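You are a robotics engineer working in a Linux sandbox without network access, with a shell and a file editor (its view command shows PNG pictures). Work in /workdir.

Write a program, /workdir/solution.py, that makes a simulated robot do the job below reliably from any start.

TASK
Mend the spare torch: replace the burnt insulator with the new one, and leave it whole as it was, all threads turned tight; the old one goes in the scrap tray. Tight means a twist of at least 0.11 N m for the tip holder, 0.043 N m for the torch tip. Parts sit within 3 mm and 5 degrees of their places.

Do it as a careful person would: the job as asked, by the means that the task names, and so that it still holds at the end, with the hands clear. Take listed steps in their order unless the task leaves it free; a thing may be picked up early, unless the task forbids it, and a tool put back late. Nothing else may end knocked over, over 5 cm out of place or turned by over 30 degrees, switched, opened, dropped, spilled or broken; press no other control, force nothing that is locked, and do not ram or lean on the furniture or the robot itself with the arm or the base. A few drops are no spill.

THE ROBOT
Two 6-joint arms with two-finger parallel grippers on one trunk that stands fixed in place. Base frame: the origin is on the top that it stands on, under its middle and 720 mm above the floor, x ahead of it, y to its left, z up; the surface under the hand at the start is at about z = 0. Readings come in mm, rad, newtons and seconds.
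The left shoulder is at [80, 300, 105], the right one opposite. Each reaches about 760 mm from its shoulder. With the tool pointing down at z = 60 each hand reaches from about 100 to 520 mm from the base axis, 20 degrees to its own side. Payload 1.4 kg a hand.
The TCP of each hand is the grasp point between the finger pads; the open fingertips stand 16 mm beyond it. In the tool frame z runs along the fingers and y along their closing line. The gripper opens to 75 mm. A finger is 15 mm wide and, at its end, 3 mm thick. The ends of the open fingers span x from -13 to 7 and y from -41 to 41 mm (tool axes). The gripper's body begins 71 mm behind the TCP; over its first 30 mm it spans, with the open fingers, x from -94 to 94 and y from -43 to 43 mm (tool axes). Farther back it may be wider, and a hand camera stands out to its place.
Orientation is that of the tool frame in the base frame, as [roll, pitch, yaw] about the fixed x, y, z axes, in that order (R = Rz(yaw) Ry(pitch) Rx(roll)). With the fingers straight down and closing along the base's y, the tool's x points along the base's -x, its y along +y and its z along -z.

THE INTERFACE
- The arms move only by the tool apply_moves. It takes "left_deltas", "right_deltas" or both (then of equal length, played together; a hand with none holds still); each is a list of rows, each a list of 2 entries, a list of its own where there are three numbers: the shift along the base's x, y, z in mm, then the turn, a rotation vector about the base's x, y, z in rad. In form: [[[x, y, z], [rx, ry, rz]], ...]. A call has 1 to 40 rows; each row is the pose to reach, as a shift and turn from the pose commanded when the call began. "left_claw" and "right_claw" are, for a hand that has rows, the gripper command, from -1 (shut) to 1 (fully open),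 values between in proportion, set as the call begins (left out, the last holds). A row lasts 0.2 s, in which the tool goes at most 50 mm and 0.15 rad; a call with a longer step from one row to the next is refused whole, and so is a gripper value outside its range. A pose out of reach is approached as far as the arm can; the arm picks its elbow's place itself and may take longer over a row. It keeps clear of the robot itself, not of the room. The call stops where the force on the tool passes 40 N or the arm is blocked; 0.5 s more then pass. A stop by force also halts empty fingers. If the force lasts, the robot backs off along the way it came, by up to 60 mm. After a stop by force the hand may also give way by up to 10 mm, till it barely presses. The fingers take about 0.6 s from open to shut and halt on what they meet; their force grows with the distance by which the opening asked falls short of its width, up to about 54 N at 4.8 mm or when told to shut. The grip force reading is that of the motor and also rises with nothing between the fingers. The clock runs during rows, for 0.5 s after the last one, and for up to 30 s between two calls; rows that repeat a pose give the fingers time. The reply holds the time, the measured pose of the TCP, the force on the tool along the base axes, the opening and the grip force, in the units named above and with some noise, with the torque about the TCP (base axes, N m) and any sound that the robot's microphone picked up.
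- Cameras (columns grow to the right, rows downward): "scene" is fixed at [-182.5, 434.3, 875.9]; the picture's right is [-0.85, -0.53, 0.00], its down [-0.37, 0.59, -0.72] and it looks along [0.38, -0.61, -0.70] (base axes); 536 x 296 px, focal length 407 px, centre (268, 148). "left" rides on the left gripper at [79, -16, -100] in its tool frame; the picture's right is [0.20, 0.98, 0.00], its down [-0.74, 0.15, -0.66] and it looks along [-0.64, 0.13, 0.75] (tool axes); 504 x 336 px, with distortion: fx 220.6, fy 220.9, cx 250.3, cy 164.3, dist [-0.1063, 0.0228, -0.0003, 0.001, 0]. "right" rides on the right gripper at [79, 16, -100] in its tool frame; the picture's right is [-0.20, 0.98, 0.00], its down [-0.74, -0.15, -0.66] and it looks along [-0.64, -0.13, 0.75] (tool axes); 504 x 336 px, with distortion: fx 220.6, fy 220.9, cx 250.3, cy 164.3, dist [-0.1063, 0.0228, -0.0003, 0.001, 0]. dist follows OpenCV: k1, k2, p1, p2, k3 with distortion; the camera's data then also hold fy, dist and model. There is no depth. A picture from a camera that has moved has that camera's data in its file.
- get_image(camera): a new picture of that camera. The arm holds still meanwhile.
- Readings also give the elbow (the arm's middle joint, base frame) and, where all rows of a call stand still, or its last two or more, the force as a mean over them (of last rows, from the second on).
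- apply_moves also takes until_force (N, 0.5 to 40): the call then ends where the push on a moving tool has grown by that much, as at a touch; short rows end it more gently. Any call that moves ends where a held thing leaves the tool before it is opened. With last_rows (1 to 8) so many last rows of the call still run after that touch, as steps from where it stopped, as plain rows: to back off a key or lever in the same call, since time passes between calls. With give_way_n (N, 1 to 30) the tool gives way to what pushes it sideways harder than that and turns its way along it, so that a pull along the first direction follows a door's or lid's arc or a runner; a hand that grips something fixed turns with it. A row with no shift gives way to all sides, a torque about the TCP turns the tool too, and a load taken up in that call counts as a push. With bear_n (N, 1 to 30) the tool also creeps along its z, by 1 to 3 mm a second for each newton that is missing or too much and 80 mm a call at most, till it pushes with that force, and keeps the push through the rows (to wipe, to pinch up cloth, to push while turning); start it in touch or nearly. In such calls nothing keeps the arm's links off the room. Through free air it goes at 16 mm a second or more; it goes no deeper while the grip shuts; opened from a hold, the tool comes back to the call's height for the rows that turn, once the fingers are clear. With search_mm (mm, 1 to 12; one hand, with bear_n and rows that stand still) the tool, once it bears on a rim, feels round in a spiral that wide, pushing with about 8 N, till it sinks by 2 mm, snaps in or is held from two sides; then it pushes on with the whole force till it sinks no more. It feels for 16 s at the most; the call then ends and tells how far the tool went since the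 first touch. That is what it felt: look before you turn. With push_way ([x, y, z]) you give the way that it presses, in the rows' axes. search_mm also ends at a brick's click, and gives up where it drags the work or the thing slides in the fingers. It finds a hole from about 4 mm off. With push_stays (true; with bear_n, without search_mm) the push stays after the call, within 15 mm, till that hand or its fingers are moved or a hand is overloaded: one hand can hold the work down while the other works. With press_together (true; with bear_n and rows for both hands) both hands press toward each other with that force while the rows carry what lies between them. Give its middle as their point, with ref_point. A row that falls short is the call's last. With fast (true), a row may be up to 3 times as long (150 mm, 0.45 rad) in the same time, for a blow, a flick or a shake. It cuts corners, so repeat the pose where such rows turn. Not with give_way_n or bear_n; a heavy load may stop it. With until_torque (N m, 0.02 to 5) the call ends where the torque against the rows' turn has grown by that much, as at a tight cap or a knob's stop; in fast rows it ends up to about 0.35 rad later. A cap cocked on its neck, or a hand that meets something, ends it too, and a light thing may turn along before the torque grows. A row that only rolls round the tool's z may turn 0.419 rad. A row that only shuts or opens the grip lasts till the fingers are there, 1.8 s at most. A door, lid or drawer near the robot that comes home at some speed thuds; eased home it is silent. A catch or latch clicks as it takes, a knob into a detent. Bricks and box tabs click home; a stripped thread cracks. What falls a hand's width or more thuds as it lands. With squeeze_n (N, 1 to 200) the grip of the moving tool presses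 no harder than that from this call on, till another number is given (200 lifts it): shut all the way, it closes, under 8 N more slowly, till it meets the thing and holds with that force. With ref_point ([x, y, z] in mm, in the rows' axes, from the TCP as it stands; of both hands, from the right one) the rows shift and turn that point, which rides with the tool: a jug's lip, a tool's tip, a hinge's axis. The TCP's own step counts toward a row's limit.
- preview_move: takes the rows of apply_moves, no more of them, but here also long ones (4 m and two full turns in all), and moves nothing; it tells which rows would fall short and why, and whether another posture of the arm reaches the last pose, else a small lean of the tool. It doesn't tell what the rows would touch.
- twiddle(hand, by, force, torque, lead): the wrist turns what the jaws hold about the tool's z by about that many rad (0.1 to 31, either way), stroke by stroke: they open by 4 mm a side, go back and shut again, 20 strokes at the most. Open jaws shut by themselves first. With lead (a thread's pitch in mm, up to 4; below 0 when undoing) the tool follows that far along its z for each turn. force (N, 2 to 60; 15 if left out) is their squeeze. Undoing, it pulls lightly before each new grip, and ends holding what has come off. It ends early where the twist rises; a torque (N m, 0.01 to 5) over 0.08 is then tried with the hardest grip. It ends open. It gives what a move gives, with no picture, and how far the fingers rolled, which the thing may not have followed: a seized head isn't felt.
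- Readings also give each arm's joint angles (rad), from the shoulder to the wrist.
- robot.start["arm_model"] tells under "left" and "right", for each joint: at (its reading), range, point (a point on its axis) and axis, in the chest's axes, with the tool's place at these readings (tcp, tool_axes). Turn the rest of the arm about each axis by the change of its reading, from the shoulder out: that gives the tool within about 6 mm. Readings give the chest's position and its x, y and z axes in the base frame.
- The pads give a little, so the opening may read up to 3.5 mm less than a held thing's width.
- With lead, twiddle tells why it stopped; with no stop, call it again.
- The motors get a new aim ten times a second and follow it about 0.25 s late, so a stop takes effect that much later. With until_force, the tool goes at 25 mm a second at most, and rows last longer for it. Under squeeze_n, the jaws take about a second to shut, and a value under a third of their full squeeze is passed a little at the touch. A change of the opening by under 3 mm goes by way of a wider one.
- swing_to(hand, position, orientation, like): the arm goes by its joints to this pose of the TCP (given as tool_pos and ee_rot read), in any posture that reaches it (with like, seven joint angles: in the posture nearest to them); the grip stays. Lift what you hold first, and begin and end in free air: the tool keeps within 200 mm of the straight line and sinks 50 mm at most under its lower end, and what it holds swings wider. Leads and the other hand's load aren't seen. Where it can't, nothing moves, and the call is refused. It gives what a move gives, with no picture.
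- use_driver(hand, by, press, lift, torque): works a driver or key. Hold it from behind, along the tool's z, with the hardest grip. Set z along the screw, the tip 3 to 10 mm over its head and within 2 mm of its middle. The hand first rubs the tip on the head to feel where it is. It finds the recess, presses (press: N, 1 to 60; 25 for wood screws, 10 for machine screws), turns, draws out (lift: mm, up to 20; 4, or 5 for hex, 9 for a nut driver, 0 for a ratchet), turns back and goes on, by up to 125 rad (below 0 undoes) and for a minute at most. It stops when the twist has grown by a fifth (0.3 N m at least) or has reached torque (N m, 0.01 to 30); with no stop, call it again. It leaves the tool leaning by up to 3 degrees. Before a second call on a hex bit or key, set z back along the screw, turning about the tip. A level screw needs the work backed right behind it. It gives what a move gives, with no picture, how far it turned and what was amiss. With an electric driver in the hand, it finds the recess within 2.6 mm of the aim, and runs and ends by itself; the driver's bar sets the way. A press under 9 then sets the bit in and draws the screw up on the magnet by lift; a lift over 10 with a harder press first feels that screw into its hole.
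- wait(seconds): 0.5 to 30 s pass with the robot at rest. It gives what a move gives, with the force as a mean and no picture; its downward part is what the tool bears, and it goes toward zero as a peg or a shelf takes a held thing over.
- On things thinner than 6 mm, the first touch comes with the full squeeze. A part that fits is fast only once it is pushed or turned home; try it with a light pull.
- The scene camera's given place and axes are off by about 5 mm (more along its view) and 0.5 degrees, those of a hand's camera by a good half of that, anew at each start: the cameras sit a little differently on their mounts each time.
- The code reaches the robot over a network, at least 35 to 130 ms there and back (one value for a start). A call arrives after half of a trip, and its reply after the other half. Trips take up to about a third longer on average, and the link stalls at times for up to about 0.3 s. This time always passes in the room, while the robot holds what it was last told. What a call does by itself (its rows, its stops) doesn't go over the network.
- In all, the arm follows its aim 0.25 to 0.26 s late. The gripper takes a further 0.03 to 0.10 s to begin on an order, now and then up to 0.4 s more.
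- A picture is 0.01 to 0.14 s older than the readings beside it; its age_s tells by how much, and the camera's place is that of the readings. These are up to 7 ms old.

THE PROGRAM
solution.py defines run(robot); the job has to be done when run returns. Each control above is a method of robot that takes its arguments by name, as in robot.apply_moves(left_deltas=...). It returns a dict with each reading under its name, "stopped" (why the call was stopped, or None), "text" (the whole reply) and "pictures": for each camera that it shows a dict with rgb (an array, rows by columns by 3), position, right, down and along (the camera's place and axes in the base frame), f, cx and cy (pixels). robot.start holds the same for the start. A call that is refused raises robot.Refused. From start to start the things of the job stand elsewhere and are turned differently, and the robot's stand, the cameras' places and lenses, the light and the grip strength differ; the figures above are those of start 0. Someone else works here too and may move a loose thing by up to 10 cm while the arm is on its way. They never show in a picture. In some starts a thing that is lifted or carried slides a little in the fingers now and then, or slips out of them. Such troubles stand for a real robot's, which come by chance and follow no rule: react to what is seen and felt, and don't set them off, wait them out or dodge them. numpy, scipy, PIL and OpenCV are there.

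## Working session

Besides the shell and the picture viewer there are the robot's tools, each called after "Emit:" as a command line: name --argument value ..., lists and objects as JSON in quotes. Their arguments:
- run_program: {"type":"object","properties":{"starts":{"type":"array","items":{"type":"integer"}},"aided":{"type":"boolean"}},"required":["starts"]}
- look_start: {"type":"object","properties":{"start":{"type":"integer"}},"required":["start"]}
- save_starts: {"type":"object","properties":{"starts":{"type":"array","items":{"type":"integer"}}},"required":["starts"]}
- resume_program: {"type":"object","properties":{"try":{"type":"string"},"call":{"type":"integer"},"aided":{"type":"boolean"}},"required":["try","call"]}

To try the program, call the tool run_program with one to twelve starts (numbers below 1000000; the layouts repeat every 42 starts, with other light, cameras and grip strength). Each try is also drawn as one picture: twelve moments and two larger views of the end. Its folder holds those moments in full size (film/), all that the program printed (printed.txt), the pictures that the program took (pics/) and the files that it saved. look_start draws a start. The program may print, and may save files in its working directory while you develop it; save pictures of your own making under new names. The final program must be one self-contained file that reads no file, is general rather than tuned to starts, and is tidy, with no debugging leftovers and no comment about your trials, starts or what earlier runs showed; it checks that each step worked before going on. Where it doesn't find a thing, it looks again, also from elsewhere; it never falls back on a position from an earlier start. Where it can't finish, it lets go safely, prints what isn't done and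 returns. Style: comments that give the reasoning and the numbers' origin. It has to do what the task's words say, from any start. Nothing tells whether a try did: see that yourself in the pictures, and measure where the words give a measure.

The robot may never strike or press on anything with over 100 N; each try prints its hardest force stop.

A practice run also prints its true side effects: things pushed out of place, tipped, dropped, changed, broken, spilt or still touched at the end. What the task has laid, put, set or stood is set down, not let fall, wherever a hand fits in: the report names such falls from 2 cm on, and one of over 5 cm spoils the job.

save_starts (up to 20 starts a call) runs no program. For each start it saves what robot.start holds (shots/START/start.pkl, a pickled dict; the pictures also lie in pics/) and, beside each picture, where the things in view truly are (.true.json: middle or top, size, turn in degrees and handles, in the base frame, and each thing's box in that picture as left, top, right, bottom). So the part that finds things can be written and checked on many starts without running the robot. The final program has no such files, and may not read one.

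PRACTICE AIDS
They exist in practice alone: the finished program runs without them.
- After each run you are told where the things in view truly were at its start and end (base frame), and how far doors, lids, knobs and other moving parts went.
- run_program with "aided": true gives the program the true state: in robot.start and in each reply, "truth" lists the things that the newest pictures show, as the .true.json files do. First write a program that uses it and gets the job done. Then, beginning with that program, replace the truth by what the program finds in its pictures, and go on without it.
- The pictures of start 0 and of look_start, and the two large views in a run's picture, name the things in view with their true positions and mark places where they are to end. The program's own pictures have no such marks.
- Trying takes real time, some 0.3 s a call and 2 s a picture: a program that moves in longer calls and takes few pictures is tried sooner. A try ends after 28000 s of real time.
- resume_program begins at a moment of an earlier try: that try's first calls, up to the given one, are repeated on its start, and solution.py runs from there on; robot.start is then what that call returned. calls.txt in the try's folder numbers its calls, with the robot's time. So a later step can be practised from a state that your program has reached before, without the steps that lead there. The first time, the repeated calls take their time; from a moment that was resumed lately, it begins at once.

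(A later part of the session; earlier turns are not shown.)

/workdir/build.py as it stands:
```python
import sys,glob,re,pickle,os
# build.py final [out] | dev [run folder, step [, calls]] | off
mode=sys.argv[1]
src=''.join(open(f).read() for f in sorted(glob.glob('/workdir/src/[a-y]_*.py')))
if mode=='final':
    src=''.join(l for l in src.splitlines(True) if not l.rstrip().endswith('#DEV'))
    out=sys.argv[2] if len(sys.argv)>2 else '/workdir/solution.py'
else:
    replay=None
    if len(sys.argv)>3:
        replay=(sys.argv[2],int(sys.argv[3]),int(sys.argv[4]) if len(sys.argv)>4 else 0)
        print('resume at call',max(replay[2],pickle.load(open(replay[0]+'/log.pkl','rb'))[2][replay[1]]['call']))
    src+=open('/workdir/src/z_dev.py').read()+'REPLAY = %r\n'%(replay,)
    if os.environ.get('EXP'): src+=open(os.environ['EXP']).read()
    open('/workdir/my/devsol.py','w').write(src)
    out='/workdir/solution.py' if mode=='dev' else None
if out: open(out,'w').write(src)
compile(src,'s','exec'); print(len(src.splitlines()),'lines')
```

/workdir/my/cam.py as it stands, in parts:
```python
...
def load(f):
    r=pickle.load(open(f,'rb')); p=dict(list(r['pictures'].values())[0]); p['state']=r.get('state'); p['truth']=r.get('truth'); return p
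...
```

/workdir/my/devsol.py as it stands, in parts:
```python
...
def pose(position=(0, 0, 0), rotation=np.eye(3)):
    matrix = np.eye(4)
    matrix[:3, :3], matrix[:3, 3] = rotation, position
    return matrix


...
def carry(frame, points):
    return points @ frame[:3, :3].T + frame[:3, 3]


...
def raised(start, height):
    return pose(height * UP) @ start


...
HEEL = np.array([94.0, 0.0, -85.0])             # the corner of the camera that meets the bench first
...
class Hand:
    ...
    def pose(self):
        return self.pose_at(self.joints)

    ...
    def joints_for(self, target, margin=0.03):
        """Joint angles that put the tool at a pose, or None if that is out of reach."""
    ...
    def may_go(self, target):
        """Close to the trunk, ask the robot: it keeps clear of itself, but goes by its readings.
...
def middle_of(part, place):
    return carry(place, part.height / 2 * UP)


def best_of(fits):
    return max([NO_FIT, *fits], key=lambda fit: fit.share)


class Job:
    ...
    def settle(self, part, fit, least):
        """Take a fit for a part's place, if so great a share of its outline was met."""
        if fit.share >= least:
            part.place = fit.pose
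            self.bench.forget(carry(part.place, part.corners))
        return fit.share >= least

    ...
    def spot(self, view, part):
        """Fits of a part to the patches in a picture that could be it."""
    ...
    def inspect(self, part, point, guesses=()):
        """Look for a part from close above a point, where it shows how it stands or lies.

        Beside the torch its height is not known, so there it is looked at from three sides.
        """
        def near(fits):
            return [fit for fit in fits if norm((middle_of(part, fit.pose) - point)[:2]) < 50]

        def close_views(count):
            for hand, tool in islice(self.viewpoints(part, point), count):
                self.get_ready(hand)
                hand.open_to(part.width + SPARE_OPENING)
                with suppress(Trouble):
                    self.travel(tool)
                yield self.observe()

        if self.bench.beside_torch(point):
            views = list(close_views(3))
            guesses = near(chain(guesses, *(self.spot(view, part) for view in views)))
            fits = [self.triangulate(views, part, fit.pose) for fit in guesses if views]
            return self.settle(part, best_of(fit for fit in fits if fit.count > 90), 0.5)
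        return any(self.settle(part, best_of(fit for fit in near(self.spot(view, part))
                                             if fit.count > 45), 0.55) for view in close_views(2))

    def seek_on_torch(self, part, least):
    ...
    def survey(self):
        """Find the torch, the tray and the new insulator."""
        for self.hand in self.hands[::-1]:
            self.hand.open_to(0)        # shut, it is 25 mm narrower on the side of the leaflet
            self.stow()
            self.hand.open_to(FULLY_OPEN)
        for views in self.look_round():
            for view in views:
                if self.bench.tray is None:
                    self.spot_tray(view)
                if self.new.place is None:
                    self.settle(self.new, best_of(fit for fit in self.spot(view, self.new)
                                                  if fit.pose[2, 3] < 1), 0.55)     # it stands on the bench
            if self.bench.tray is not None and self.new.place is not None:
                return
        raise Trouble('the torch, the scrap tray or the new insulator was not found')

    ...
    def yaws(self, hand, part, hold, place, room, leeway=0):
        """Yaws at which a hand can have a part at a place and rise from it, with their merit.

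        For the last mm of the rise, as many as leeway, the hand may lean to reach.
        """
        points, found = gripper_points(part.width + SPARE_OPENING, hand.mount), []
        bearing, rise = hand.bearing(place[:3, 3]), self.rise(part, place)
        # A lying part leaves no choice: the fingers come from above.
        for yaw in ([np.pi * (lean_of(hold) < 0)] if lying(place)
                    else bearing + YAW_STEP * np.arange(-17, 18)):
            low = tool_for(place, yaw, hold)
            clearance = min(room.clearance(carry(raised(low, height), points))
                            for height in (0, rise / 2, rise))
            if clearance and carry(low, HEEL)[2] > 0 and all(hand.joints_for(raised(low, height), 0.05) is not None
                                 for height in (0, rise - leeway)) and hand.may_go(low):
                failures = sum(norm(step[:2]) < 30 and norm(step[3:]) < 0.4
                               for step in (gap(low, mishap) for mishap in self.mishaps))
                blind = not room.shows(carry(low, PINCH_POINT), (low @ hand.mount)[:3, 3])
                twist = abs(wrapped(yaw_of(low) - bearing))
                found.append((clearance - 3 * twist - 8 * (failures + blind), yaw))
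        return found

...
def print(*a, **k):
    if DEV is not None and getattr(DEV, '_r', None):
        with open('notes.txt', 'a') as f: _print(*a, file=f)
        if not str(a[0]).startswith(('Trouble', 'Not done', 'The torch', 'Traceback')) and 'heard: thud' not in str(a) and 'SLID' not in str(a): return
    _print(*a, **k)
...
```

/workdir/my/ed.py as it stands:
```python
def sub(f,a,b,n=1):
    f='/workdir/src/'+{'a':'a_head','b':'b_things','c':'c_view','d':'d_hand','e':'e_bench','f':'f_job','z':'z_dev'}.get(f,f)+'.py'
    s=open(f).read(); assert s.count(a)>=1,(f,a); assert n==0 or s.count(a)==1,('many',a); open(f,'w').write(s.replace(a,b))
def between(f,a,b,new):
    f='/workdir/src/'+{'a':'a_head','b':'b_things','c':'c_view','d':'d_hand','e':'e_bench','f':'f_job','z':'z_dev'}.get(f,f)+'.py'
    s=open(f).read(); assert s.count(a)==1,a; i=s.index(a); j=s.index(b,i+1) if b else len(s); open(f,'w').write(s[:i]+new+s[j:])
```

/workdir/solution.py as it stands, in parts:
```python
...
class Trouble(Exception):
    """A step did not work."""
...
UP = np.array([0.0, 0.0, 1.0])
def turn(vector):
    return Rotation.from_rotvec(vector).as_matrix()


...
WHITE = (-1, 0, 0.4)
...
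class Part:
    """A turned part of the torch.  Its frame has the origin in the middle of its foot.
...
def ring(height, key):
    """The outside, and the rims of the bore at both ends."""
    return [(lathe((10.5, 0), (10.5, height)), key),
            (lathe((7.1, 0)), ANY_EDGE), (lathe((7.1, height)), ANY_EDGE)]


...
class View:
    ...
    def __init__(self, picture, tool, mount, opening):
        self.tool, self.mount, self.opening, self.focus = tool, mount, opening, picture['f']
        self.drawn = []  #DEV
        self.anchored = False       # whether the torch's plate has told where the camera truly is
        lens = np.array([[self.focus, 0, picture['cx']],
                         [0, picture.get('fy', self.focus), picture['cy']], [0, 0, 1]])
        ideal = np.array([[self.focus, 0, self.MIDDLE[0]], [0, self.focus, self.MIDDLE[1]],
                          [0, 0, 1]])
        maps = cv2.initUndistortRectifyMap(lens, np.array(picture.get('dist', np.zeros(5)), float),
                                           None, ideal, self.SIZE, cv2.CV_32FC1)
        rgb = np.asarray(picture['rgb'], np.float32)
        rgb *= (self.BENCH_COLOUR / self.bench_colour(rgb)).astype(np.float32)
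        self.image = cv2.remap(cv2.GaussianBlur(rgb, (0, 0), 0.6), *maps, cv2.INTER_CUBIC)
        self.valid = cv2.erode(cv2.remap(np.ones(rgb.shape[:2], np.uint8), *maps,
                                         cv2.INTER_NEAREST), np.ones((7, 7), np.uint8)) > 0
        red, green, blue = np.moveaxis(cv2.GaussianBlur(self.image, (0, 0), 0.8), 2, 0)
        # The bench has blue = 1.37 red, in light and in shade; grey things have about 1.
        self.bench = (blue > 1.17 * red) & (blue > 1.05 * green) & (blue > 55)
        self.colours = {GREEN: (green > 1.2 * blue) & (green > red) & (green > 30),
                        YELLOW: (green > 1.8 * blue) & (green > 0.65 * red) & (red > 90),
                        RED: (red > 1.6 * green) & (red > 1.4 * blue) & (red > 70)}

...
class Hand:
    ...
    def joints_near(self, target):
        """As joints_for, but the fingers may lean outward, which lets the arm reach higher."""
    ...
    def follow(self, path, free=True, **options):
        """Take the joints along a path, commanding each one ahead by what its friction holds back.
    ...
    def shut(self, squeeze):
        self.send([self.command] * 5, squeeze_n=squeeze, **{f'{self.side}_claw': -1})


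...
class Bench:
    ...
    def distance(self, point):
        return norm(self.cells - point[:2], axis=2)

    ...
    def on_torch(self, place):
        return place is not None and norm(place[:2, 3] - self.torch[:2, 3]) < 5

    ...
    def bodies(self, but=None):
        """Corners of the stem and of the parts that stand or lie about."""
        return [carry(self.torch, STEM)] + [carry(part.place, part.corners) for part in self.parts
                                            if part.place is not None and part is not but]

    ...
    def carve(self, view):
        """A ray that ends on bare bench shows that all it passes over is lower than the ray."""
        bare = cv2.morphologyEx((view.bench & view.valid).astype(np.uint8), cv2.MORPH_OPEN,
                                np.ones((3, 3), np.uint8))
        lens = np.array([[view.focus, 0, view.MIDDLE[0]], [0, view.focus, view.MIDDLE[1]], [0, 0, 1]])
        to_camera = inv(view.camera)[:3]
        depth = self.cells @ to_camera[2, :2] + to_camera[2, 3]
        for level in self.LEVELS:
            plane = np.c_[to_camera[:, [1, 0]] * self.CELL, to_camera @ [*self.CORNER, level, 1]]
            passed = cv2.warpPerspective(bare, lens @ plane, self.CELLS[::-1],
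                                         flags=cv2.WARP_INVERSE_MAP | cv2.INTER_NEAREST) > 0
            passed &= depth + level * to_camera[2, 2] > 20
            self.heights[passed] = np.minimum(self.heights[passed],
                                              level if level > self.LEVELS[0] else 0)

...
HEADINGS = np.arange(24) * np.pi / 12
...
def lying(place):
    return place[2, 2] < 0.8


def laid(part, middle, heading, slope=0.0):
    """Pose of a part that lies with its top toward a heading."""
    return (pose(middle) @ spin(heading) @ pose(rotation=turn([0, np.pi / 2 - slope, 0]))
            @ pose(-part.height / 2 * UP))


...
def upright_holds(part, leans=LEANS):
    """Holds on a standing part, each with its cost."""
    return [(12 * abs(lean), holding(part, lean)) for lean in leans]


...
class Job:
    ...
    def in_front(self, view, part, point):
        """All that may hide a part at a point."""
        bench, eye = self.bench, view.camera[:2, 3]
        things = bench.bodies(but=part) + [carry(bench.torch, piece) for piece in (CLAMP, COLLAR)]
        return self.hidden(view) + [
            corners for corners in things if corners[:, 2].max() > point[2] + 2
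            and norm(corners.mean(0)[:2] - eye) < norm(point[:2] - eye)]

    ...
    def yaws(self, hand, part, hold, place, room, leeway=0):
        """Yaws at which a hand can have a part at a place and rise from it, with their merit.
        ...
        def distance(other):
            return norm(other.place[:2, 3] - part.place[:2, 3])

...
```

```bash
cd /workdir && cp -r src src_bak6 && cat > my/e50.py <<'EOF'
import sys; sys.path.insert(0,'/workdir/my')
from ed import *
sub('f', """        return any(self.settle(part, best_of(fit for fit in near(self.spot(view, part))
                                             if fit.count > 45), 0.55) for view in close_views(2))
""", """        seen = []
        for view in close_views(2):
            fit = best_of(fit for fit in near(self.spot(view, part)) if fit.count > 45)
            if fit.count:
                # Bare metal shows few edges: a weak fit will do if it is seen from two sides.
                middle = middle_of(part, fit.pose)
                again = any(norm(middle - other) < 6 for other in seen)
                if self.settle(part, fit, 0.45 if again else 0.55):
                    return True
                seen.append(middle)
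        return False
""")
sub('f', """                    self.settle(self.new, best_of(fit for fit in self.spot(view, self.new)
                                                  if fit.pose[2, 3] < 1), 0.55)     # it stands on the bench
""", """                    on_bench = [fit for fit in self.spot(view, self.new) if fit.pose[2, 3] < 1]
                    self.settle(self.new, best_of(on_bench), 0.55)
""")
sub('f', """            if clearance and carry(low, HEEL)[2] > 0 and all(hand.joints_for(raised(low, height), 0.05) is not None
                                 for height in (0, rise - leeway)) and hand.may_go(low):
""", """            in_reach = (hand.joints_for(raised(low, height), 0.05) is not None
                        for height in (0, rise - leeway))
            if clearance and carry(low, HEEL)[2] > 0 and all(in_reach) and hand.may_go(low):
""")
EOF
python my/e50.py && python build.py final my/chk.py && awk 'length>100{print length": "NR": "$0}' my/chk.py
```

```text
1939 lines
103: 167:             Part('gas diffuser', ring(18, WHITE), **dict(insulator, seat=74, pinch=11, pinch_lying=9)),
101: 181: HEEL = np.array([94.0, 0.0, -85.0])             # the corner of the camera that meets the bench first
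102: 545:         guess = np.array([self.inward * bearing, 0.4, 1.3, 1.2, np.pi / 2,     # the arms are mirrored
103: 609:         """How far friction keeps each joint behind its command; the shoulder's grows with its load."""
104: 702:         return [part for part in self.parts if part.place is not None and not self.on_torch(part.place)]
102: 730:         lens = np.array([[view.focus, 0, view.MIDDLE[0]], [0, view.focus, view.MIDDLE[1]], [0, 0, 1]])
103: 759:         """Heights of all that is in a hand's way: the carved relief with the known things drawn in."""
103: 850:     """A part's pose in the tool frame, when the fingers pinch a point of it and lean from its axis."""
104: 871:     """The hand leans as far as the bench lets it, to have most of a quarter turn left the other way."""
101: 1098:         (view, hidden), *others = [(view, self.in_front(view, part, place[:3, 3])) for view in views]
101: 1190:         """Hands and poses for a close look at a point, each from a new side with nothing between."""
102: 1356:         """The best way to take a part so that it can also be put at the goals; None if there is none.
103: 1390:         """Points on the bench in easy reach of these hands and well away from all else, best first."""
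101: 1395:         to_parts = np.min([bench.distance(corners.mean(0)) for corners in bench.bodies(but=part)], 0)
102: 1399:         score[(to_any < 30) | (bench.cells[..., 0] < 60)] = -np.inf     # behind, the trunk is between
102: 1423:             for place in ([laid(part, point + part.radius * UP, heading) for heading in HEADINGS[::2]]
102: 1425:                 merit = min(max(self.yaws(user, part, hold, place, rooms[user]), default=[-np.inf])[0]
102: 1455:         """Joint angles up, across and down to a pose, as low and as directly as there is room for."""
102: 1488:             raise Trouble(f'the {self.hand.side} hand has no free way to {targets[0][:3, 3].round()}')
102: 1512:             # A fingertip on the plate holds the hand up and aside; it slides off as the fingers shut.
101: 1514:             if (norm(error[:2]) < 2 * slack + 0.6 * held_up and abs(error[2] + held_up) < 1.5 * slack
101: 1604:         If it cannot be got at, its neighbours are, and at last the hand may all but graze the trunk.
102: 1613:             plan = not lying(part.place) and self.plan(part, hands, upright_holds(part, leans), goals)
104: 1708:         hand.follow([hand.joints_near(pose(place[:3, 3], turn(tilt * turn(angle * UP)[:, 0])) @ upright)
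101: 1726:             if reached < rim + 5:       # the edge is where it is felt: the part may have slid unseen
102: 1731:         """Slip the held part over the torch and lower it to a height.  Returns the height reached."""
104: 1778:         """Turn a pinched part clockwise, bearing on it lightly.  Returns whether it took the torque."""
```

```bash
cd /workdir && cat > my/e51.py <<'EOF'
import sys; sys.path.insert(0,'/workdir/my')
from ed import *
sub('b', """            Part('gas diffuser', ring(18, WHITE), **dict(insulator, seat=74, pinch=11, pinch_lying=9)),
""", """            Part('gas diffuser', ring(18, WHITE),
                 **dict(insulator, seat=74, pinch=11, pinch_lying=9)),
""")
sub('b', "# the corner of the camera that meets the bench first", "# the camera's corner that meets the bench first")
sub('d', """        guess = np.array([self.inward * bearing, 0.4, 1.3, 1.2, np.pi / 2,     # the arms are mirrored
""", """        guess = np.array([self.inward * bearing, 0.4, 1.3, 1.2, np.pi / 2,  # the arms are mirrored
""")
sub('d', "How far friction keeps each joint behind its command; the shoulder's grows with its load.", "How far friction keeps each joint behind its command; the shoulder's grows with load.")
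sub('e', """        return [part for part in self.parts if part.place is not None and not self.on_torch(part.place)]
""", """        return [part for part in self.parts
                if part.place is not None and not self.on_torch(part.place)]
""")
sub('e', """        lens = np.array([[view.focus, 0, view.MIDDLE[0]], [0, view.focus, view.MIDDLE[1]], [0, 0, 1]])
""", "")
sub('e', "lens @ plane", "view.lens @ plane")
sub('c', """        lens = np.array([[self.focus, 0, picture['cx']],
                         [0, picture.get('fy', self.focus), picture['cy']], [0, 0, 1]])
        ideal = np.array([[self.focus, 0, self.MIDDLE[0]], [0, self.focus, self.MIDDLE[1]],
                          [0, 0, 1]])
        maps = cv2.initUndistortRectifyMap(lens, np.array(picture.get('dist', np.zeros(5)), float),
                                           None, ideal, self.SIZE, cv2.CV_32FC1)
""", """        given = np.array([[self.focus, 0, picture['cx']],
                          [0, picture.get('fy', self.focus), picture['cy']], [0, 0, 1]])
        self.lens = np.array([[self.focus, 0, self.MIDDLE[0]], [0, self.focus, self.MIDDLE[1]],
                              [0, 0, 1]])
        maps = cv2.initUndistortRectifyMap(given, np.array(picture.get('dist', np.zeros(5)), float),
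                                           None, self.lens, self.SIZE, cv2.CV_32FC1)
""")
sub('e', "Heights of all that is in a hand's way: the carved relief with the known things drawn in.", "Heights of all in a hand's way: the carved relief with the known things drawn in.")
sub('f', "A part's pose in the tool frame, when the fingers pinch a point of it and lean from its axis.", "A part's pose in the tool, when the fingers pinch a point of it and lean from its axis.")
sub('f', "The hand leans as far as the bench lets it, to have most of a quarter turn left the other way.", "The hand leans as far as the bench lets it, to have most of a quarter turn left to make.")
sub('f', """        (view, hidden), *others = [(view, self.in_front(view, part, place[:3, 3])) for view in views]
""", """        (view, hidden), *others = [(view, self.in_front(view, part, place[:3, 3]))
                                   for view in views]
""")
sub('f', "Hands and poses for a close look at a point, each from a new side with nothing between.", "Hands and poses for a clear, close look at a point, each from a new side.")
sub('f', "The best way to take a part so that it can also be put at the goals; None if there is none.", "The best way to take a part so that it can also be put at the goals, or None.")
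sub('f', "Points on the bench in easy reach of these hands and well away from all else, best first.", "Points on the bench in easy reach of these hands and far from all else, best first.")
sub('f', """        to_parts = np.min([bench.distance(corners.mean(0)) for corners in bench.bodies(but=part)], 0)
""", """        to_parts = np.min([bench.distance(body.mean(0)) for body in bench.bodies(but=part)], 0)
""")
sub('f', "= -np.inf     # behind, the trunk is between", "= -np.inf     # the trunk bars the rear")
sub('f', """            for place in ([laid(part, point + part.radius * UP, heading) for heading in HEADINGS[::2]]
                          if lay else [pose(point)]):
                merit = min(max(self.yaws(user, part, hold, place, rooms[user]), default=[-np.inf])[0]
                            for user, hold in needs)
""", """            for place in ([laid(part, point + part.radius * UP, way) for way in HEADINGS[::2]]
                          if lay else [pose(point)]):
                choices = [self.yaws(user, part, hold, place, rooms[user]) for user, hold in needs]
                merit = min(max(choice)[0] for choice in choices) if all(choices) else -np.inf
""")
sub('f', "Joint angles up, across and down to a pose, as low and as directly as there is room for.", "Joint angles up, across and down to a pose, as low and direct as there is room for.")
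sub('f', """            raise Trouble(f'the {self.hand.side} hand has no free way to {targets[0][:3, 3].round()}')
""", """            raise Trouble(f'the {self.hand.side} hand has no way to {targets[0][:3, 3].round()}')
""")
sub('f', "# A fingertip on the plate holds the hand up and aside; it slides off as the fingers shut.", "# A fingertip on the plate holds the hand up and aside, till the fingers shut.")
sub('f', """            if (norm(error[:2]) < 2 * slack + 0.6 * held_up and abs(error[2] + held_up) < 1.5 * slack
                    and norm(error[3:5]) < 0.02 * slack):
""", """            if (norm(error[:2]) < 2 * slack + 0.6 * held_up and norm(error[3:5]) < 0.02 * slack
                    and abs(error[2] + held_up) < 1.5 * slack):
""")
sub('f', "If it cannot be got at, its neighbours are, and at last the hand may all but graze the trunk.", "If it cannot be got at, its neighbours are; at last the hand may all but graze the trunk.")
sub('f', """            plan = not lying(part.place) and self.plan(part, hands, upright_holds(part, leans), goals)
            if plan:
""", """            holds = [] if lying(part.place) else upright_holds(part, leans)
            plan = self.plan(part, hands, holds, goals)
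            if plan:
""")
sub('f', """        hand.follow([hand.joints_near(pose(place[:3, 3], turn(tilt * turn(angle * UP)[:, 0])) @ upright)
                     for tilt, angle in zip(tilts, rows * np.pi / 6)], free=False)
""", """        places = [pose(place[:3, 3], turn(tilt * turn(angle * UP)[:, 0]))
                  for tilt, angle in zip(tilts, rows * np.pi / 6)]
        hand.follow([hand.joints_near(tilted @ upright) for tilted in places], free=False)
""")
sub('f', "            if reached < rim + 5:       # the edge is where it is felt: the part may have slid unseen", "            if reached < rim + 5:       # the edge is where it is felt: the part may have slid")
sub('f', "Slip the held part over the torch and lower it to a height.  Returns the height reached.", "Slip the held part over the torch, down to a height.  Returns the height reached.")
sub('f', "Turn a pinched part clockwise, bearing on it lightly.  Returns whether it took the torque.", "Turn a pinched part clockwise, bearing on it.  Returns whether it took the torque.")
EOF
python my/e51.py && python build.py final && awk 'length>100{print length": "NR": "$0}' solution.py; grep -n "note(\|DEV\|truth" solution.py; cp solution.py my/final_v2.py
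```

```text
1943 lines
```

Emit:
run_program --starts '[214,217,218,219,226,227,228,231,232,234,237,239]'

```text
start 214: the program ran to its end; ended at 663 s after 318 calls; force stops 0; side effects: none; picture: runs/046_start214/film.png
truly, at the start (base frame, mm): new insulator middle [277.0, -80.0, 6.0], turned 145.0 degrees; torch nozzle middle [215.0, -105.0, 94.0], turned -90.0 degrees; scrap tray top [187.0, 93.0, 4.0], turned -152.0 degrees; leaflet middle [469.0, -65.0, 133.0], turned -98.0 degrees; scrap tray middle [187.0, 93.0, 14.0], turned -152.0 degrees
truly, at the end (base frame, mm): torch tip middle [215.0, -105.0, 123.0], turned -15.0 degrees; torch nozzle middle [215.0, -105.0, 94.0], turned -89.0 degrees; burnt insulator middle [193.0, 99.0, 10.0], turned -31.0 degrees; scrap tray top [187.0, 93.0, 4.0], turned -151.0 degrees; scrap tray middle [187.0, 93.0, 14.0], turned -151.0 degrees; leaflet middle [469.0, -65.0, 133.0], turned -98.0 degrees
The torch is mended.

start 217: the program ran to its end; ended at 669 s after 320 calls; force stops 0; side effects: none; picture: runs/046_start217/film.png
truly, at the start (base frame, mm): torch nozzle middle [165.0, -105.0, 94.0], turned -90.0 degrees; scrap tray top [231.0, 12.0, 4.0], turned -35.0 degrees; leaflet middle [467.0, -100.0, 133.0], turned -99.0 degrees; scrap tray middle [231.0, 12.0, 14.0], turned -35.0 degrees
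truly, at the end (base frame, mm): torch tip middle [165.0, -105.0, 123.0], turned -5.0 degrees; torch nozzle middle [165.0, -105.0, 94.0], turned -53.0 degrees; scrap tray middle [231.0, 12.0, 14.0], turned -35.0 degrees; leaflet middle [467.0, -100.0, 133.0], turned -99.0 degrees
The torch is mended.

start 218: the program ran to its end; ended at 622 s after 305 calls; force stops 0; side effects: none; picture: runs/046_start218/film.png
truly, at the start (base frame, mm): new insulator middle [275.0, -81.0, 6.0], turned -69.0 degrees; torch nozzle middle [215.0, -105.0, 94.0], turned -90.0 degrees; scrap tray top [196.0, 59.0, 4.0], turned 53.0 degrees; leaflet middle [464.0, -162.0, 133.0], turned -76.0 degrees; scrap tray middle [196.0, 59.0, 14.0], turned 53.0 degrees
truly, at the end (base frame, mm): torch tip middle [215.0, -105.0, 123.0], turned -109.0 degrees; torch nozzle middle [215.0, -105.0, 94.0], turned 6.0 degrees; burnt insulator middle [198.0, 63.0, 10.0], turned -79.0 degrees; scrap tray top [196.0, 59.0, 4.0], turned 53.0 degrees; scrap tray middle [196.0, 59.0, 14.0], turned 53.0 degrees; leaflet middle [464.0, -162.0, 133.0], turned -76.0 degrees
The torch is mended.

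start 219: the program ran to its end; ended at 1090 s after 615 calls; force stops 0; side effects: none; picture: runs/046_start219/film.png
truly, at the start (base frame, mm): new insulator middle [62.0, 88.0, 6.0], turned 68.0 degrees; torch nozzle middle [165.0, -5.0, 94.0], turned -90.0 degrees; scrap tray top [228.0, 171.0, 4.0], turned 80.0 degrees; leaflet middle [516.0, -127.0, 133.0], turned -85.0 degrees; scrap tray middle [228.0, 171.0, 14.0], turned 80.0 degrees
truly, at the end (base frame, mm): new insulator middle [54.0, 15.0, 6.0], turned 61.0 degrees; gas diffuser middle [82.0, -109.0, 9.0], turned -101.0 degrees; tip holder middle [266.0, -195.0, 11.0], turned -60.0 degrees; torch tip middle [266.0, -195.0, 31.0], turned -60.0 degrees; torch nozzle middle [266.0, -73.0, 44.0], turned -112.0 degrees; burnt insulator middle [231.0, 178.0, 10.0], turned -91.0 degrees; scrap tray top [228.0, 171.0, 4.0], turned 80.0 degrees; scrap tray middle [228.0, 171.0, 14.0], turned 80.0 degrees; leaflet middle [516.0, -127.0, 133.0], turned -85.0 degrees
Trouble in fitting the new insulator: the new insulator is not where it was.
Trouble in fitting the new insulator: the new insulator was not found.
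Trouble in fitting the new insulator: the new insulator was not found.
Trouble in fitting the new insulator: the new insulator was not found.
Trouble in fitting the new insulator: the new insulator was not found.
Trouble in fitting the new insulator: the new insulator was not found.
Trouble in fitting the new insulator: the new insulator was not found.
Not done: fitting the new insulator, fitting the gas diffuser, screwing the tip holder tight, making sure that the tip is tight, fitting the nozzle, clearing the hands

start 226: the program ran to its end; ended at 619 s after 301 calls; force stops 0; side effects: none; picture: runs/046_start226/film.png
truly, at the start (base frame, mm): new insulator middle [231.0, 15.0, 6.0], turned -43.0 degrees; torch nozzle middle [165.0, -155.0, 94.0], turned -90.0 degrees; scrap tray top [124.0, 61.0, 4.0], turned 104.0 degrees; leaflet middle [474.0, -191.0, 133.0], turned -83.0 degrees; scrap tray middle [124.0, 61.0, 14.0], turned 104.0 degrees
truly, at the end (base frame, mm): torch tip middle [165.0, -155.0, 123.0], turned -16.0 degrees; torch nozzle middle [165.0, -155.0, 94.0], turned -127.0 degrees; burnt insulator middle [126.0, 65.0, 10.0], turned -47.0 degrees; scrap tray top [124.0, 61.0, 4.0], turned 104.0 degrees; scrap tray middle [124.0, 61.0, 14.0], turned 104.0 degrees; leaflet middle [474.0, -191.0, 133.0], turned -83.0 degrees
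The torch is mended.

start 227: the program ran to its end; ended at 681 s after 322 calls; force stops 0; side effects: none; picture: runs/046_start227/film.png
truly, at the start (base frame, mm): new insulator middle [107.0, -17.0, 6.0], turned -11.0 degrees; torch nozzle middle [165.0, -105.0, 94.0], turned -90.0 degrees; scrap tray top [220.0, 135.0, 4.0], turned -90.0 degrees; leaflet middle [433.0, -234.0, 133.0], turned -92.0 degrees; scrap tray middle [220.0, 135.0, 14.0], turned -90.0 degrees
truly, at the end (base frame, mm): torch tip middle [165.0, -105.0, 123.0], turned -139.0 degrees; torch nozzle middle [165.0, -105.0, 94.0], turned -164.0 degrees; scrap tray middle [220.0, 135.0, 14.0], turned -90.0 degrees; leaflet middle [433.0, -234.0, 133.0], turned -92.0 degrees
The torch is mended.

start 228: the program ran to its end; ended at 748 s after 370 calls; force stops 0; side effects: none; picture: runs/046_start228/film.png
truly, at the start (base frame, mm): new insulator middle [191.0, 54.0, 6.0], turned -60.0 degrees; torch nozzle middle [215.0, -55.0, 94.0], turned -90.0 degrees; scrap tray top [270.0, 185.0, 4.0], turned -90.0 degrees; leaflet middle [449.0, -164.0, 133.0], turned -85.0 degrees; scrap tray middle [270.0, 185.0, 14.0], turned -90.0 degrees
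truly, at the end (base frame, mm): new insulator middle [215.0, -55.0, 68.0], turned -86.0 degrees; tip holder middle [215.0, -55.0, 103.0], turned 50.0 degrees; torch tip middle [215.0, -55.0, 123.0], turned 50.0 degrees; torch nozzle middle [215.0, -55.0, 94.0], turned -90.0 degrees; burnt insulator middle [275.0, 197.0, 10.0], turned -81.0 degrees; scrap tray top [270.0, 185.0, 4.0], turned -90.0 degrees; scrap tray middle [270.0, 185.0, 14.0], turned -90.0 degrees; leaflet middle [449.0, -164.0, 133.0], turned -85.0 degrees
Trouble in fitting the new insulator: the new insulator is not where it was.
The torch is mended.

start 231: the program ran to its end; ended at 701 s after 324 calls; force stops 0; side effects: none; picture: runs/046_start231/film.png
truly, at the start (base frame, mm): new insulator middle [82.0, 114.0, 6.0], turned 82.0 degrees; torch nozzle middle [165.0, -55.0, 94.0], turned -90.0 degrees; scrap tray top [196.0, 128.0, 4.0], turned -147.0 degrees; scrap tray middle [196.0, 128.0, 14.0], turned -147.0 degrees; leaflet middle [418.0, -25.0, 133.0], turned -92.0 degrees
truly, at the end (base frame, mm): torch tip middle [165.0, -55.0, 123.0], turned 31.0 degrees; torch nozzle middle [165.0, -55.0, 94.0], turned 37.0 degrees; burnt insulator middle [203.0, 130.0, 10.0], turned -49.0 degrees; scrap tray top [196.0, 128.0, 4.0], turned -147.0 degrees; scrap tray middle [196.0, 128.0, 14.0], turned -147.0 degrees; leaflet middle [418.0, -25.0, 133.0], turned -92.0 degrees
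The torch is mended.

start 232: the program ran to its end; ended at 768 s after 357 calls; force stops 0; side effects: none; picture: runs/046_start232/film.png
truly, at the start (base frame, mm): torch nozzle middle [165.0, -5.0, 94.0], turned -90.0 degrees; scrap tray top [239.0, 154.0, 4.0], turned -84.0 degrees; scrap tray middle [239.0, 154.0, 14.0], turned -84.0 degrees; leaflet middle [481.0, 11.0, 133.0], turned -75.0 degrees
truly, at the end (base frame, mm): new insulator middle [165.0, -5.0, 68.0], turned 88.0 degrees; gas diffuser middle [165.0, -5.0, 83.0], turned -91.0 degrees; tip holder middle [165.0, -5.0, 103.0], turned 31.0 degrees; torch tip middle [165.0, -5.0, 123.0], turned 31.0 degrees; torch nozzle middle [164.0, -6.0, 94.0], turned -92.0 degrees; burnt insulator middle [237.0, 160.0, 10.0], turned -144.0 degrees; scrap tray top [239.0, 154.0, 4.0], turned -84.0 degrees; scrap tray middle [239.0, 154.0, 14.0], turned -84.0 degrees; leaflet middle [481.0, 11.0, 133.0], turned -75.0 degrees
The torch is mended.

start 234: the program ran to its end; ended at 716 s after 338 calls; force stops 0; side effects: none; picture: runs/046_start234/film.png
truly, at the start (base frame, mm): new insulator middle [109.0, -70.0, 6.0], turned -106.0 degrees; torch nozzle middle [215.0, -55.0, 94.0], turned -90.0 degrees; scrap tray top [270.0, 185.0, 4.0], turned -90.0 degrees; scrap tray middle [270.0, 185.0, 14.0], turned -90.0 degrees; leaflet middle [568.0, -72.0, 133.0], turned -82.0 degrees
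truly, at the end (base frame, mm): torch nozzle middle [215.0, -55.0, 94.0], turned -91.0 degrees; scrap tray middle [270.0, 185.0, 14.0], turned -90.0 degrees; leaflet middle [568.0, -72.0, 133.0], turned -82.0 degrees
Trouble in fitting the gas diffuser: the gas diffuser is not where it was.
The torch is mended.

start 237: the program ran to its end; ended at 641 s after 314 calls; force stops 0; side effects: none; picture: runs/046_start237/film.png
truly, at the start (base frame, mm): new insulator middle [218.0, -160.0, 6.0], turned 168.0 degrees; torch nozzle middle [215.0, -55.0, 94.0], turned -90.0 degrees; scrap tray top [244.0, 151.0, 4.0], turned -9.0 degrees; scrap tray middle [244.0, 151.0, 14.0], turned -9.0 degrees; leaflet middle [524.0, -18.0, 133.0], turned -69.0 degrees
truly, at the end (base frame, mm): torch nozzle middle [215.0, -55.0, 94.0], turned -90.0 degrees; burnt insulator middle [249.0, 153.0, 10.0], turned -65.0 degrees; scrap tray top [244.0, 151.0, 4.0], turned -9.0 degrees; scrap tray middle [244.0, 151.0, 14.0], turned -9.0 degrees; leaflet middle [524.0, -18.0, 133.0], turned -69.0 degrees
The torch is mended.

start 239: the program ran to its end; ended at 1084 s after 608 calls; force stops 0; side effects: none; picture: runs/046_start239/film.png
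truly, at the start (base frame, mm): new insulator middle [90.0, 67.0, 6.0], turned -65.0 degrees; torch nozzle middle [115.0, -55.0, 94.0], turned -90.0 degrees; scrap tray top [189.0, 40.0, 4.0], turned -23.0 degrees; leaflet middle [413.0, -139.0, 133.0], turned -80.0 degrees; scrap tray middle [189.0, 40.0, 14.0], turned -23.0 degrees
truly, at the end (base frame, mm): new insulator middle [115.0, -55.0, 68.0], turned -103.0 degrees; torch nozzle middle [114.0, -56.0, 94.0], turned -113.0 degrees; burnt insulator middle [191.0, 42.0, 10.0], turned -90.0 degrees; scrap tray top [189.0, 40.0, 4.0], turned -23.0 degrees; scrap tray middle [189.0, 40.0, 14.0], turned -23.0 degrees; leaflet middle [413.0, -139.0, 133.0], turned -80.0 degrees
Trouble in fitting the new insulator: the new insulator is not where it was.
Trouble in screwing the tip holder tight: the right hand was stopped (stopped in row 12 (right hand): the held thing left the tool; the commanded pose is now the measured one).
The torch is mended.
```

View /workdir/runs/046_start219/film.png

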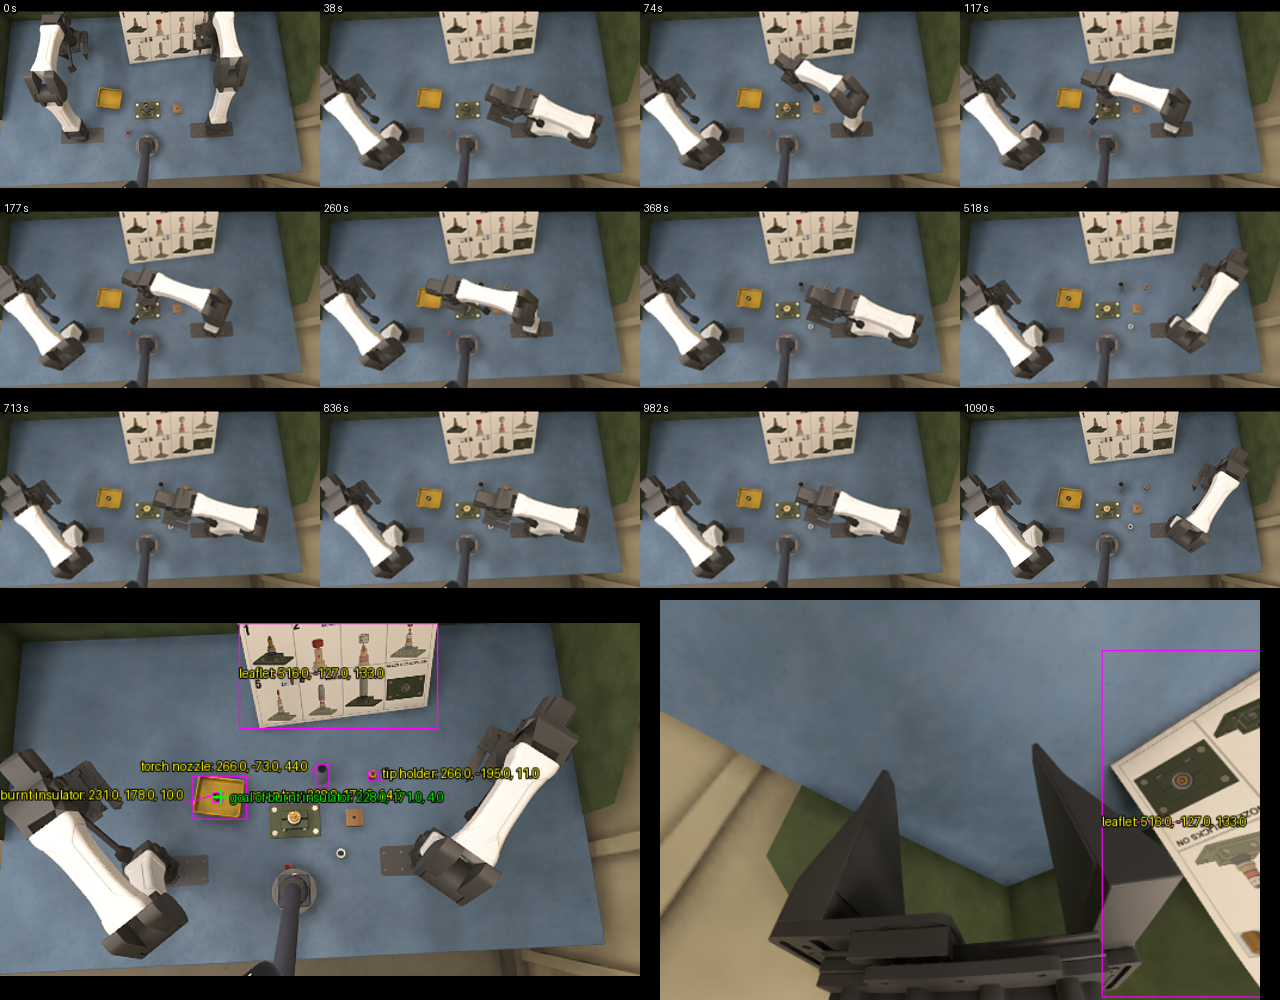

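```bash
cd /workdir && ls runs/046_start219 runs/046_start219/film; ls runs/046_start219/pics | wc -l; cat my/pics.py; grep -n "get_image" runs/046_start219/calls.txt | sed -n '30,75p' | cut -c1-60 | tr '\n' ';'
```

```text
runs/046_start219:
calls.txt
film
film.png
pics
printed.txt
solution.py

runs/046_start219/film:
00_0s.png
01_38s.png
02_74s.png
03_117s.png
04_177s.png
05_260s.png
06_368s.png
07_518s.png
08_713s.png
09_836s.png
10_982s.png
11_1090s.png
382
"""pics.py run cols call... -> my/m.png of raw hand pictures (turned by 180 deg)"""
import sys,pickle,cv2,numpy as np
s,log,st=pickle.load(open(f'/workdir/runs/{sys.argv[1]}/log.pkl','rb'))
ims=[]
for c in map(int,sys.argv[3:]):
    while log[c-1][0]!='get_image': c-=1
    p=list(log[c-1][2]['pictures'].values())[0]; im=cv2.imdecode(p['rgb'],1)[::-1,::-1,::-1]
    im=cv2.resize(im,None,fx=1.4,fy=1.4,interpolation=cv2.INTER_CUBIC); cv2.putText(im,str(c),(4,16),0,.55,(0,255,255)); ims.append(im)
n=int(sys.argv[2])
while len(ims)%n: ims.append(ims[0]*0)
cv2.imwrite('/workdir/my/m.png',np.vstack([np.hstack(ims[i:i+n]) for i in range(0,len(ims),n)]))
127:127 275.7 s get_image;132:132 284.9 s get_image;135:135 292.1 s get_image;138:138 296.0 s get_image;142:142 302.6 s get_image;144:144 311.1 s get_image;149:149 320.5 s get_image;152:152 330.0 s get_image;156:156 336.1 s get_image;166:166 355.6 s get_image;168:168 358.0 s get_image;170:170 361.0 s get_image;172:172 363.1 s get_image;174:174 365.3 s get_image;176:176 367.6 s get_image;181:181 375.7 s get_image;183:183 378.0 s get_image;185:185 381.3 s get_image;187:187 383.3 s get_image;189:189 386.7 s get_image;194:194 398.0 s get_image;198:198 402.0 s get_image;200:200 404.3 s get_image;202:202 407.2 s get_image;204:204 410.1 s get_image;206:206 413.4 s get_image;208:208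 416.5 s get_image;213:213 425.0 s get_image;215:215 428.1 s get_image;217:217 431.2 s get_image;219:219 433.2 s get_image;221:221 436.5 s get_image;228:228 458.2 s get_image;230:230 462.2 s get_image;233:233 464.2 s get_image;243:243 476.4 s get_image;245:245 478.8 s get_image;247:247 481.7 s get_image;249:249 483.8 s get_image;251:251 485.9 s get_image;253:253 488.3 s get_image;258:258 496.7 s get_image;260:260 499.3 s get_image;262:262 502.5 s get_image;264:264 504.4 s get_image;266:266 507.8 s get_image;
```

```bash
cd /workdir && ls runs/046_start219/pics | grep png | sed -n '44,80p' | tr '\n' ' '; python - <<'EOF'
import json,glob,cv2,numpy as np
out=[]
for f in sorted(glob.glob('/workdir/runs/046_start219/pics/*.json')):
    if 'true' in f: continue
    d=json.load(open(f)); n=int(f.split('/')[-1].split('_')[0])
    if 'scene' in f: continue
    P=np.array([54,15,6.])-np.array(d['position']); R=np.array([d['right'],d['down'],d['along']]); q=R@P
    if q[2]>0:
        u=d['f']*q[0]/q[2]+d['cx']; v=d['f']*q[1]/q[2]+d['cy']
        if 20<u<484 and 20<v<316: out.append((f,round(q[2]),round(u),round(v)))
print(len(out)); print([(f.split('/')[-1],z,u,v) for f,z,u,v in out][:60])
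EOF
```

```text
205_right.png 207_right.png 209_right.png 212_right.png 217_right.png 219_right.png 221_right.png 223_right.png 225_right.png 231_left.png 235_left.png 237_left.png 239_left.png 241_left.png 244_left.png 246_left.png 251_left.png 253_left.png 255_left.png 257_left.png 260_left.png 267_right.png 270_right.png 273_right.png 283_right.png 285_right.png 287_right.png 289_right.png 291_right.png 294_right.png 299_right.png 301_right.png 303_right.png 305_right.png 307_right.png 316_left.png 318_left.png 85
[('027_right.json', 311, 338, 69), ('030_right.json', 338, 341, 100), ('135_right.json', 283, 294, 147), ('150_right.json', 162, 371, 22), ('158_right.json', 219, 337, 167), ('163_right.json', 218, 340, 170), ('186_right.json', 158, 122, 94), ('190_right.json', 196, 145, 67), ('209_right.json', 317, 324, 64), ('212_right.json', 338, 339, 97), ('217_right.json', 285, 415, 57), ('219_right.json', 363, 399, 149), ('225_right.json', 368, 278, 118), ('244_left.json', 297, 177, 78), ('246_left.json', 309, 168, 92), ('251_left.json', 263, 101, 47), ('253_left.json', 331, 107, 141), ('260_left.json', 339, 219, 121), ('267_right.json', 274, 346, 122), ('270_right.json', 218, 352, 52), ('273_right.json', 218, 352, 51), ('291_right.json', 316, 325, 64), ('294_right.json', 338, 339, 99), ('299_right.json', 286, 413, 56), ('301_right.json', 363, 398, 149), ('307_right.json', 369, 278, 120), ('324_left.json', 295, 185, 68), ('326_left.json', 308, 165, 92), ('332_left.json', 265, 102, 48), ('334_left.json', 330, 106, 140), ('340_left.json', 338, 218, 119), ('348_right.json', 274, 346, 121), ('350_right.json', 220, 351, 54), ('353_right.json', 220, 351, 53), ('370_right.json', 315, 323, 62), ('373_right.json', 337, 339, 97), ('378_right.json', 286, 413, 57), ('380_right.json',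 362, 399, 149), ('386_right.json', 367, 278, 117), ('403_left.json', 292, 179, 73), ('405_left.json', 309, 167, 90), ('410_left.json', 266, 104, 48), ('412_left.json', 332, 108, 141), ('419_left.json', 337, 219, 116), ('426_right.json', 275, 345, 122), ('428_right.json', 219, 351, 54), ('431_right.json', 219, 350, 54), ('450_right.json', 314, 328, 66), ('452_right.json', 337, 339, 98), ('457_right.json', 285, 415, 57), ('459_right.json', 362, 399, 149), ('466_right.json', 369, 278, 120), ('482_left.json', 293, 183, 69), ('484_left.json', 307, 166, 88), ('490_left.json', 264, 101, 48), ('492_left.json', 333, 108, 143), ('498_left.json', 339, 220, 118), ('505_right.json', 276, 344, 121), ('507_right.json', 219, 351, 55), ('510_right.json', 219, 351, 55)]
```

```bash
cd /workdir && python - <<'EOF'
import json,glob,cv2,numpy as np
ims=[]
for n in ['186_right','190_right','209_right','217_right','225_right','244_left','251_left','260_left']:
    f='/workdir/runs/046_start219/pics/'+n
    d=json.load(open(f+'.json')); im=cv2.imread(f+'.png')
    P=np.array([54,15,6.])-np.array(d['position']); R=np.array([d['right'],d['down'],d['along']]); q=R@P
    u=d['f']*q[0]/q[2]+d['cx']; v=d['f']*q[1]/q[2]+d['cy']
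    c=cv2.getRectSubPix(im,(110,110),(float(u),float(v)))[::-1,::-1]
    c=cv2.resize(c,None,fx=3,fy=3,interpolation=cv2.INTER_CUBIC); cv2.putText(c,n,(4,16),0,.55,(0,255,255)); ims.append(c)
cv2.imwrite('my/m.png',np.vstack([np.hstack(ims[:4]),np.hstack(ims[4:])]))
EOF
```

```text
(no output)
```

View /workdir/my/m.png

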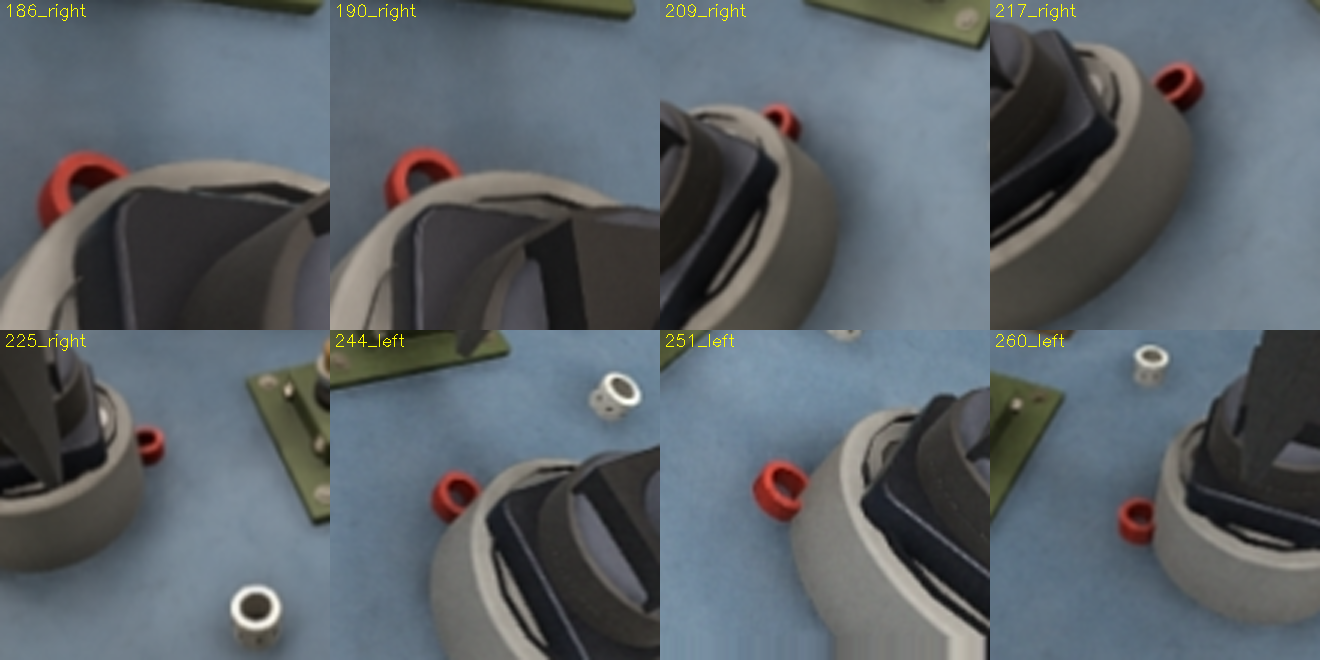

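```bash
cd /workdir && cat > my/ends.py <<'EOF'
"""ends.py RUN -> my/m.png: the last moment of each try of a run, cropped to the work"""
import sys,glob,cv2,numpy as np
ims=[]
for d in sorted(glob.glob(f'/workdir/runs/{sys.argv[1]}_start*')):
    f=sorted(glob.glob(d+'/film/*.png'))[-1]; im=cv2.imread(f); h,w=im.shape[:2]
    c=im[int(.30*h):int(.80*h),int(.25*w):int(.68*w)]
    c=cv2.resize(c,(420,int(420*c.shape[0]/c.shape[1])),interpolation=cv2.INTER_CUBIC); cv2.putText(c,d.split('start')[-1],(4,16),0,.55,(0,255,255)); ims.append(c)
print(h,w)
while len(ims)%3: ims.append(ims[0]*0)
cv2.imwrite('/workdir/my/m.png',np.vstack([np.hstack(ims[i:i+3]) for i in range(0,len(ims),3)]))
EOF
python my/ends.py 046; for s in 214 217 218 226 227 228 231 232 234 237 239; do echo -n "$s: "; grep -ci "torque" runs/046_start$s/calls.txt | tr '\n' ' '; grep -i "crack\|thud" runs/046_start$s/calls.txt | cut -c1-100 | tr '\n' ' '; echo; done; tail -5 runs/046_start214/calls.txt | cut -c1-200
```

```text
400 640
214: 0 
217: 0 
218: 0 
226: 0 
227: 0 
228: 0 
231: 0 
232: 0 
234: 0 
237: 0 
239: 0 
314 653.7 s apply_moves
315 657.2 s apply_moves
316 657.3 s get_image
317 661.4 s apply_moves
318 663.0 s apply_moves
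```

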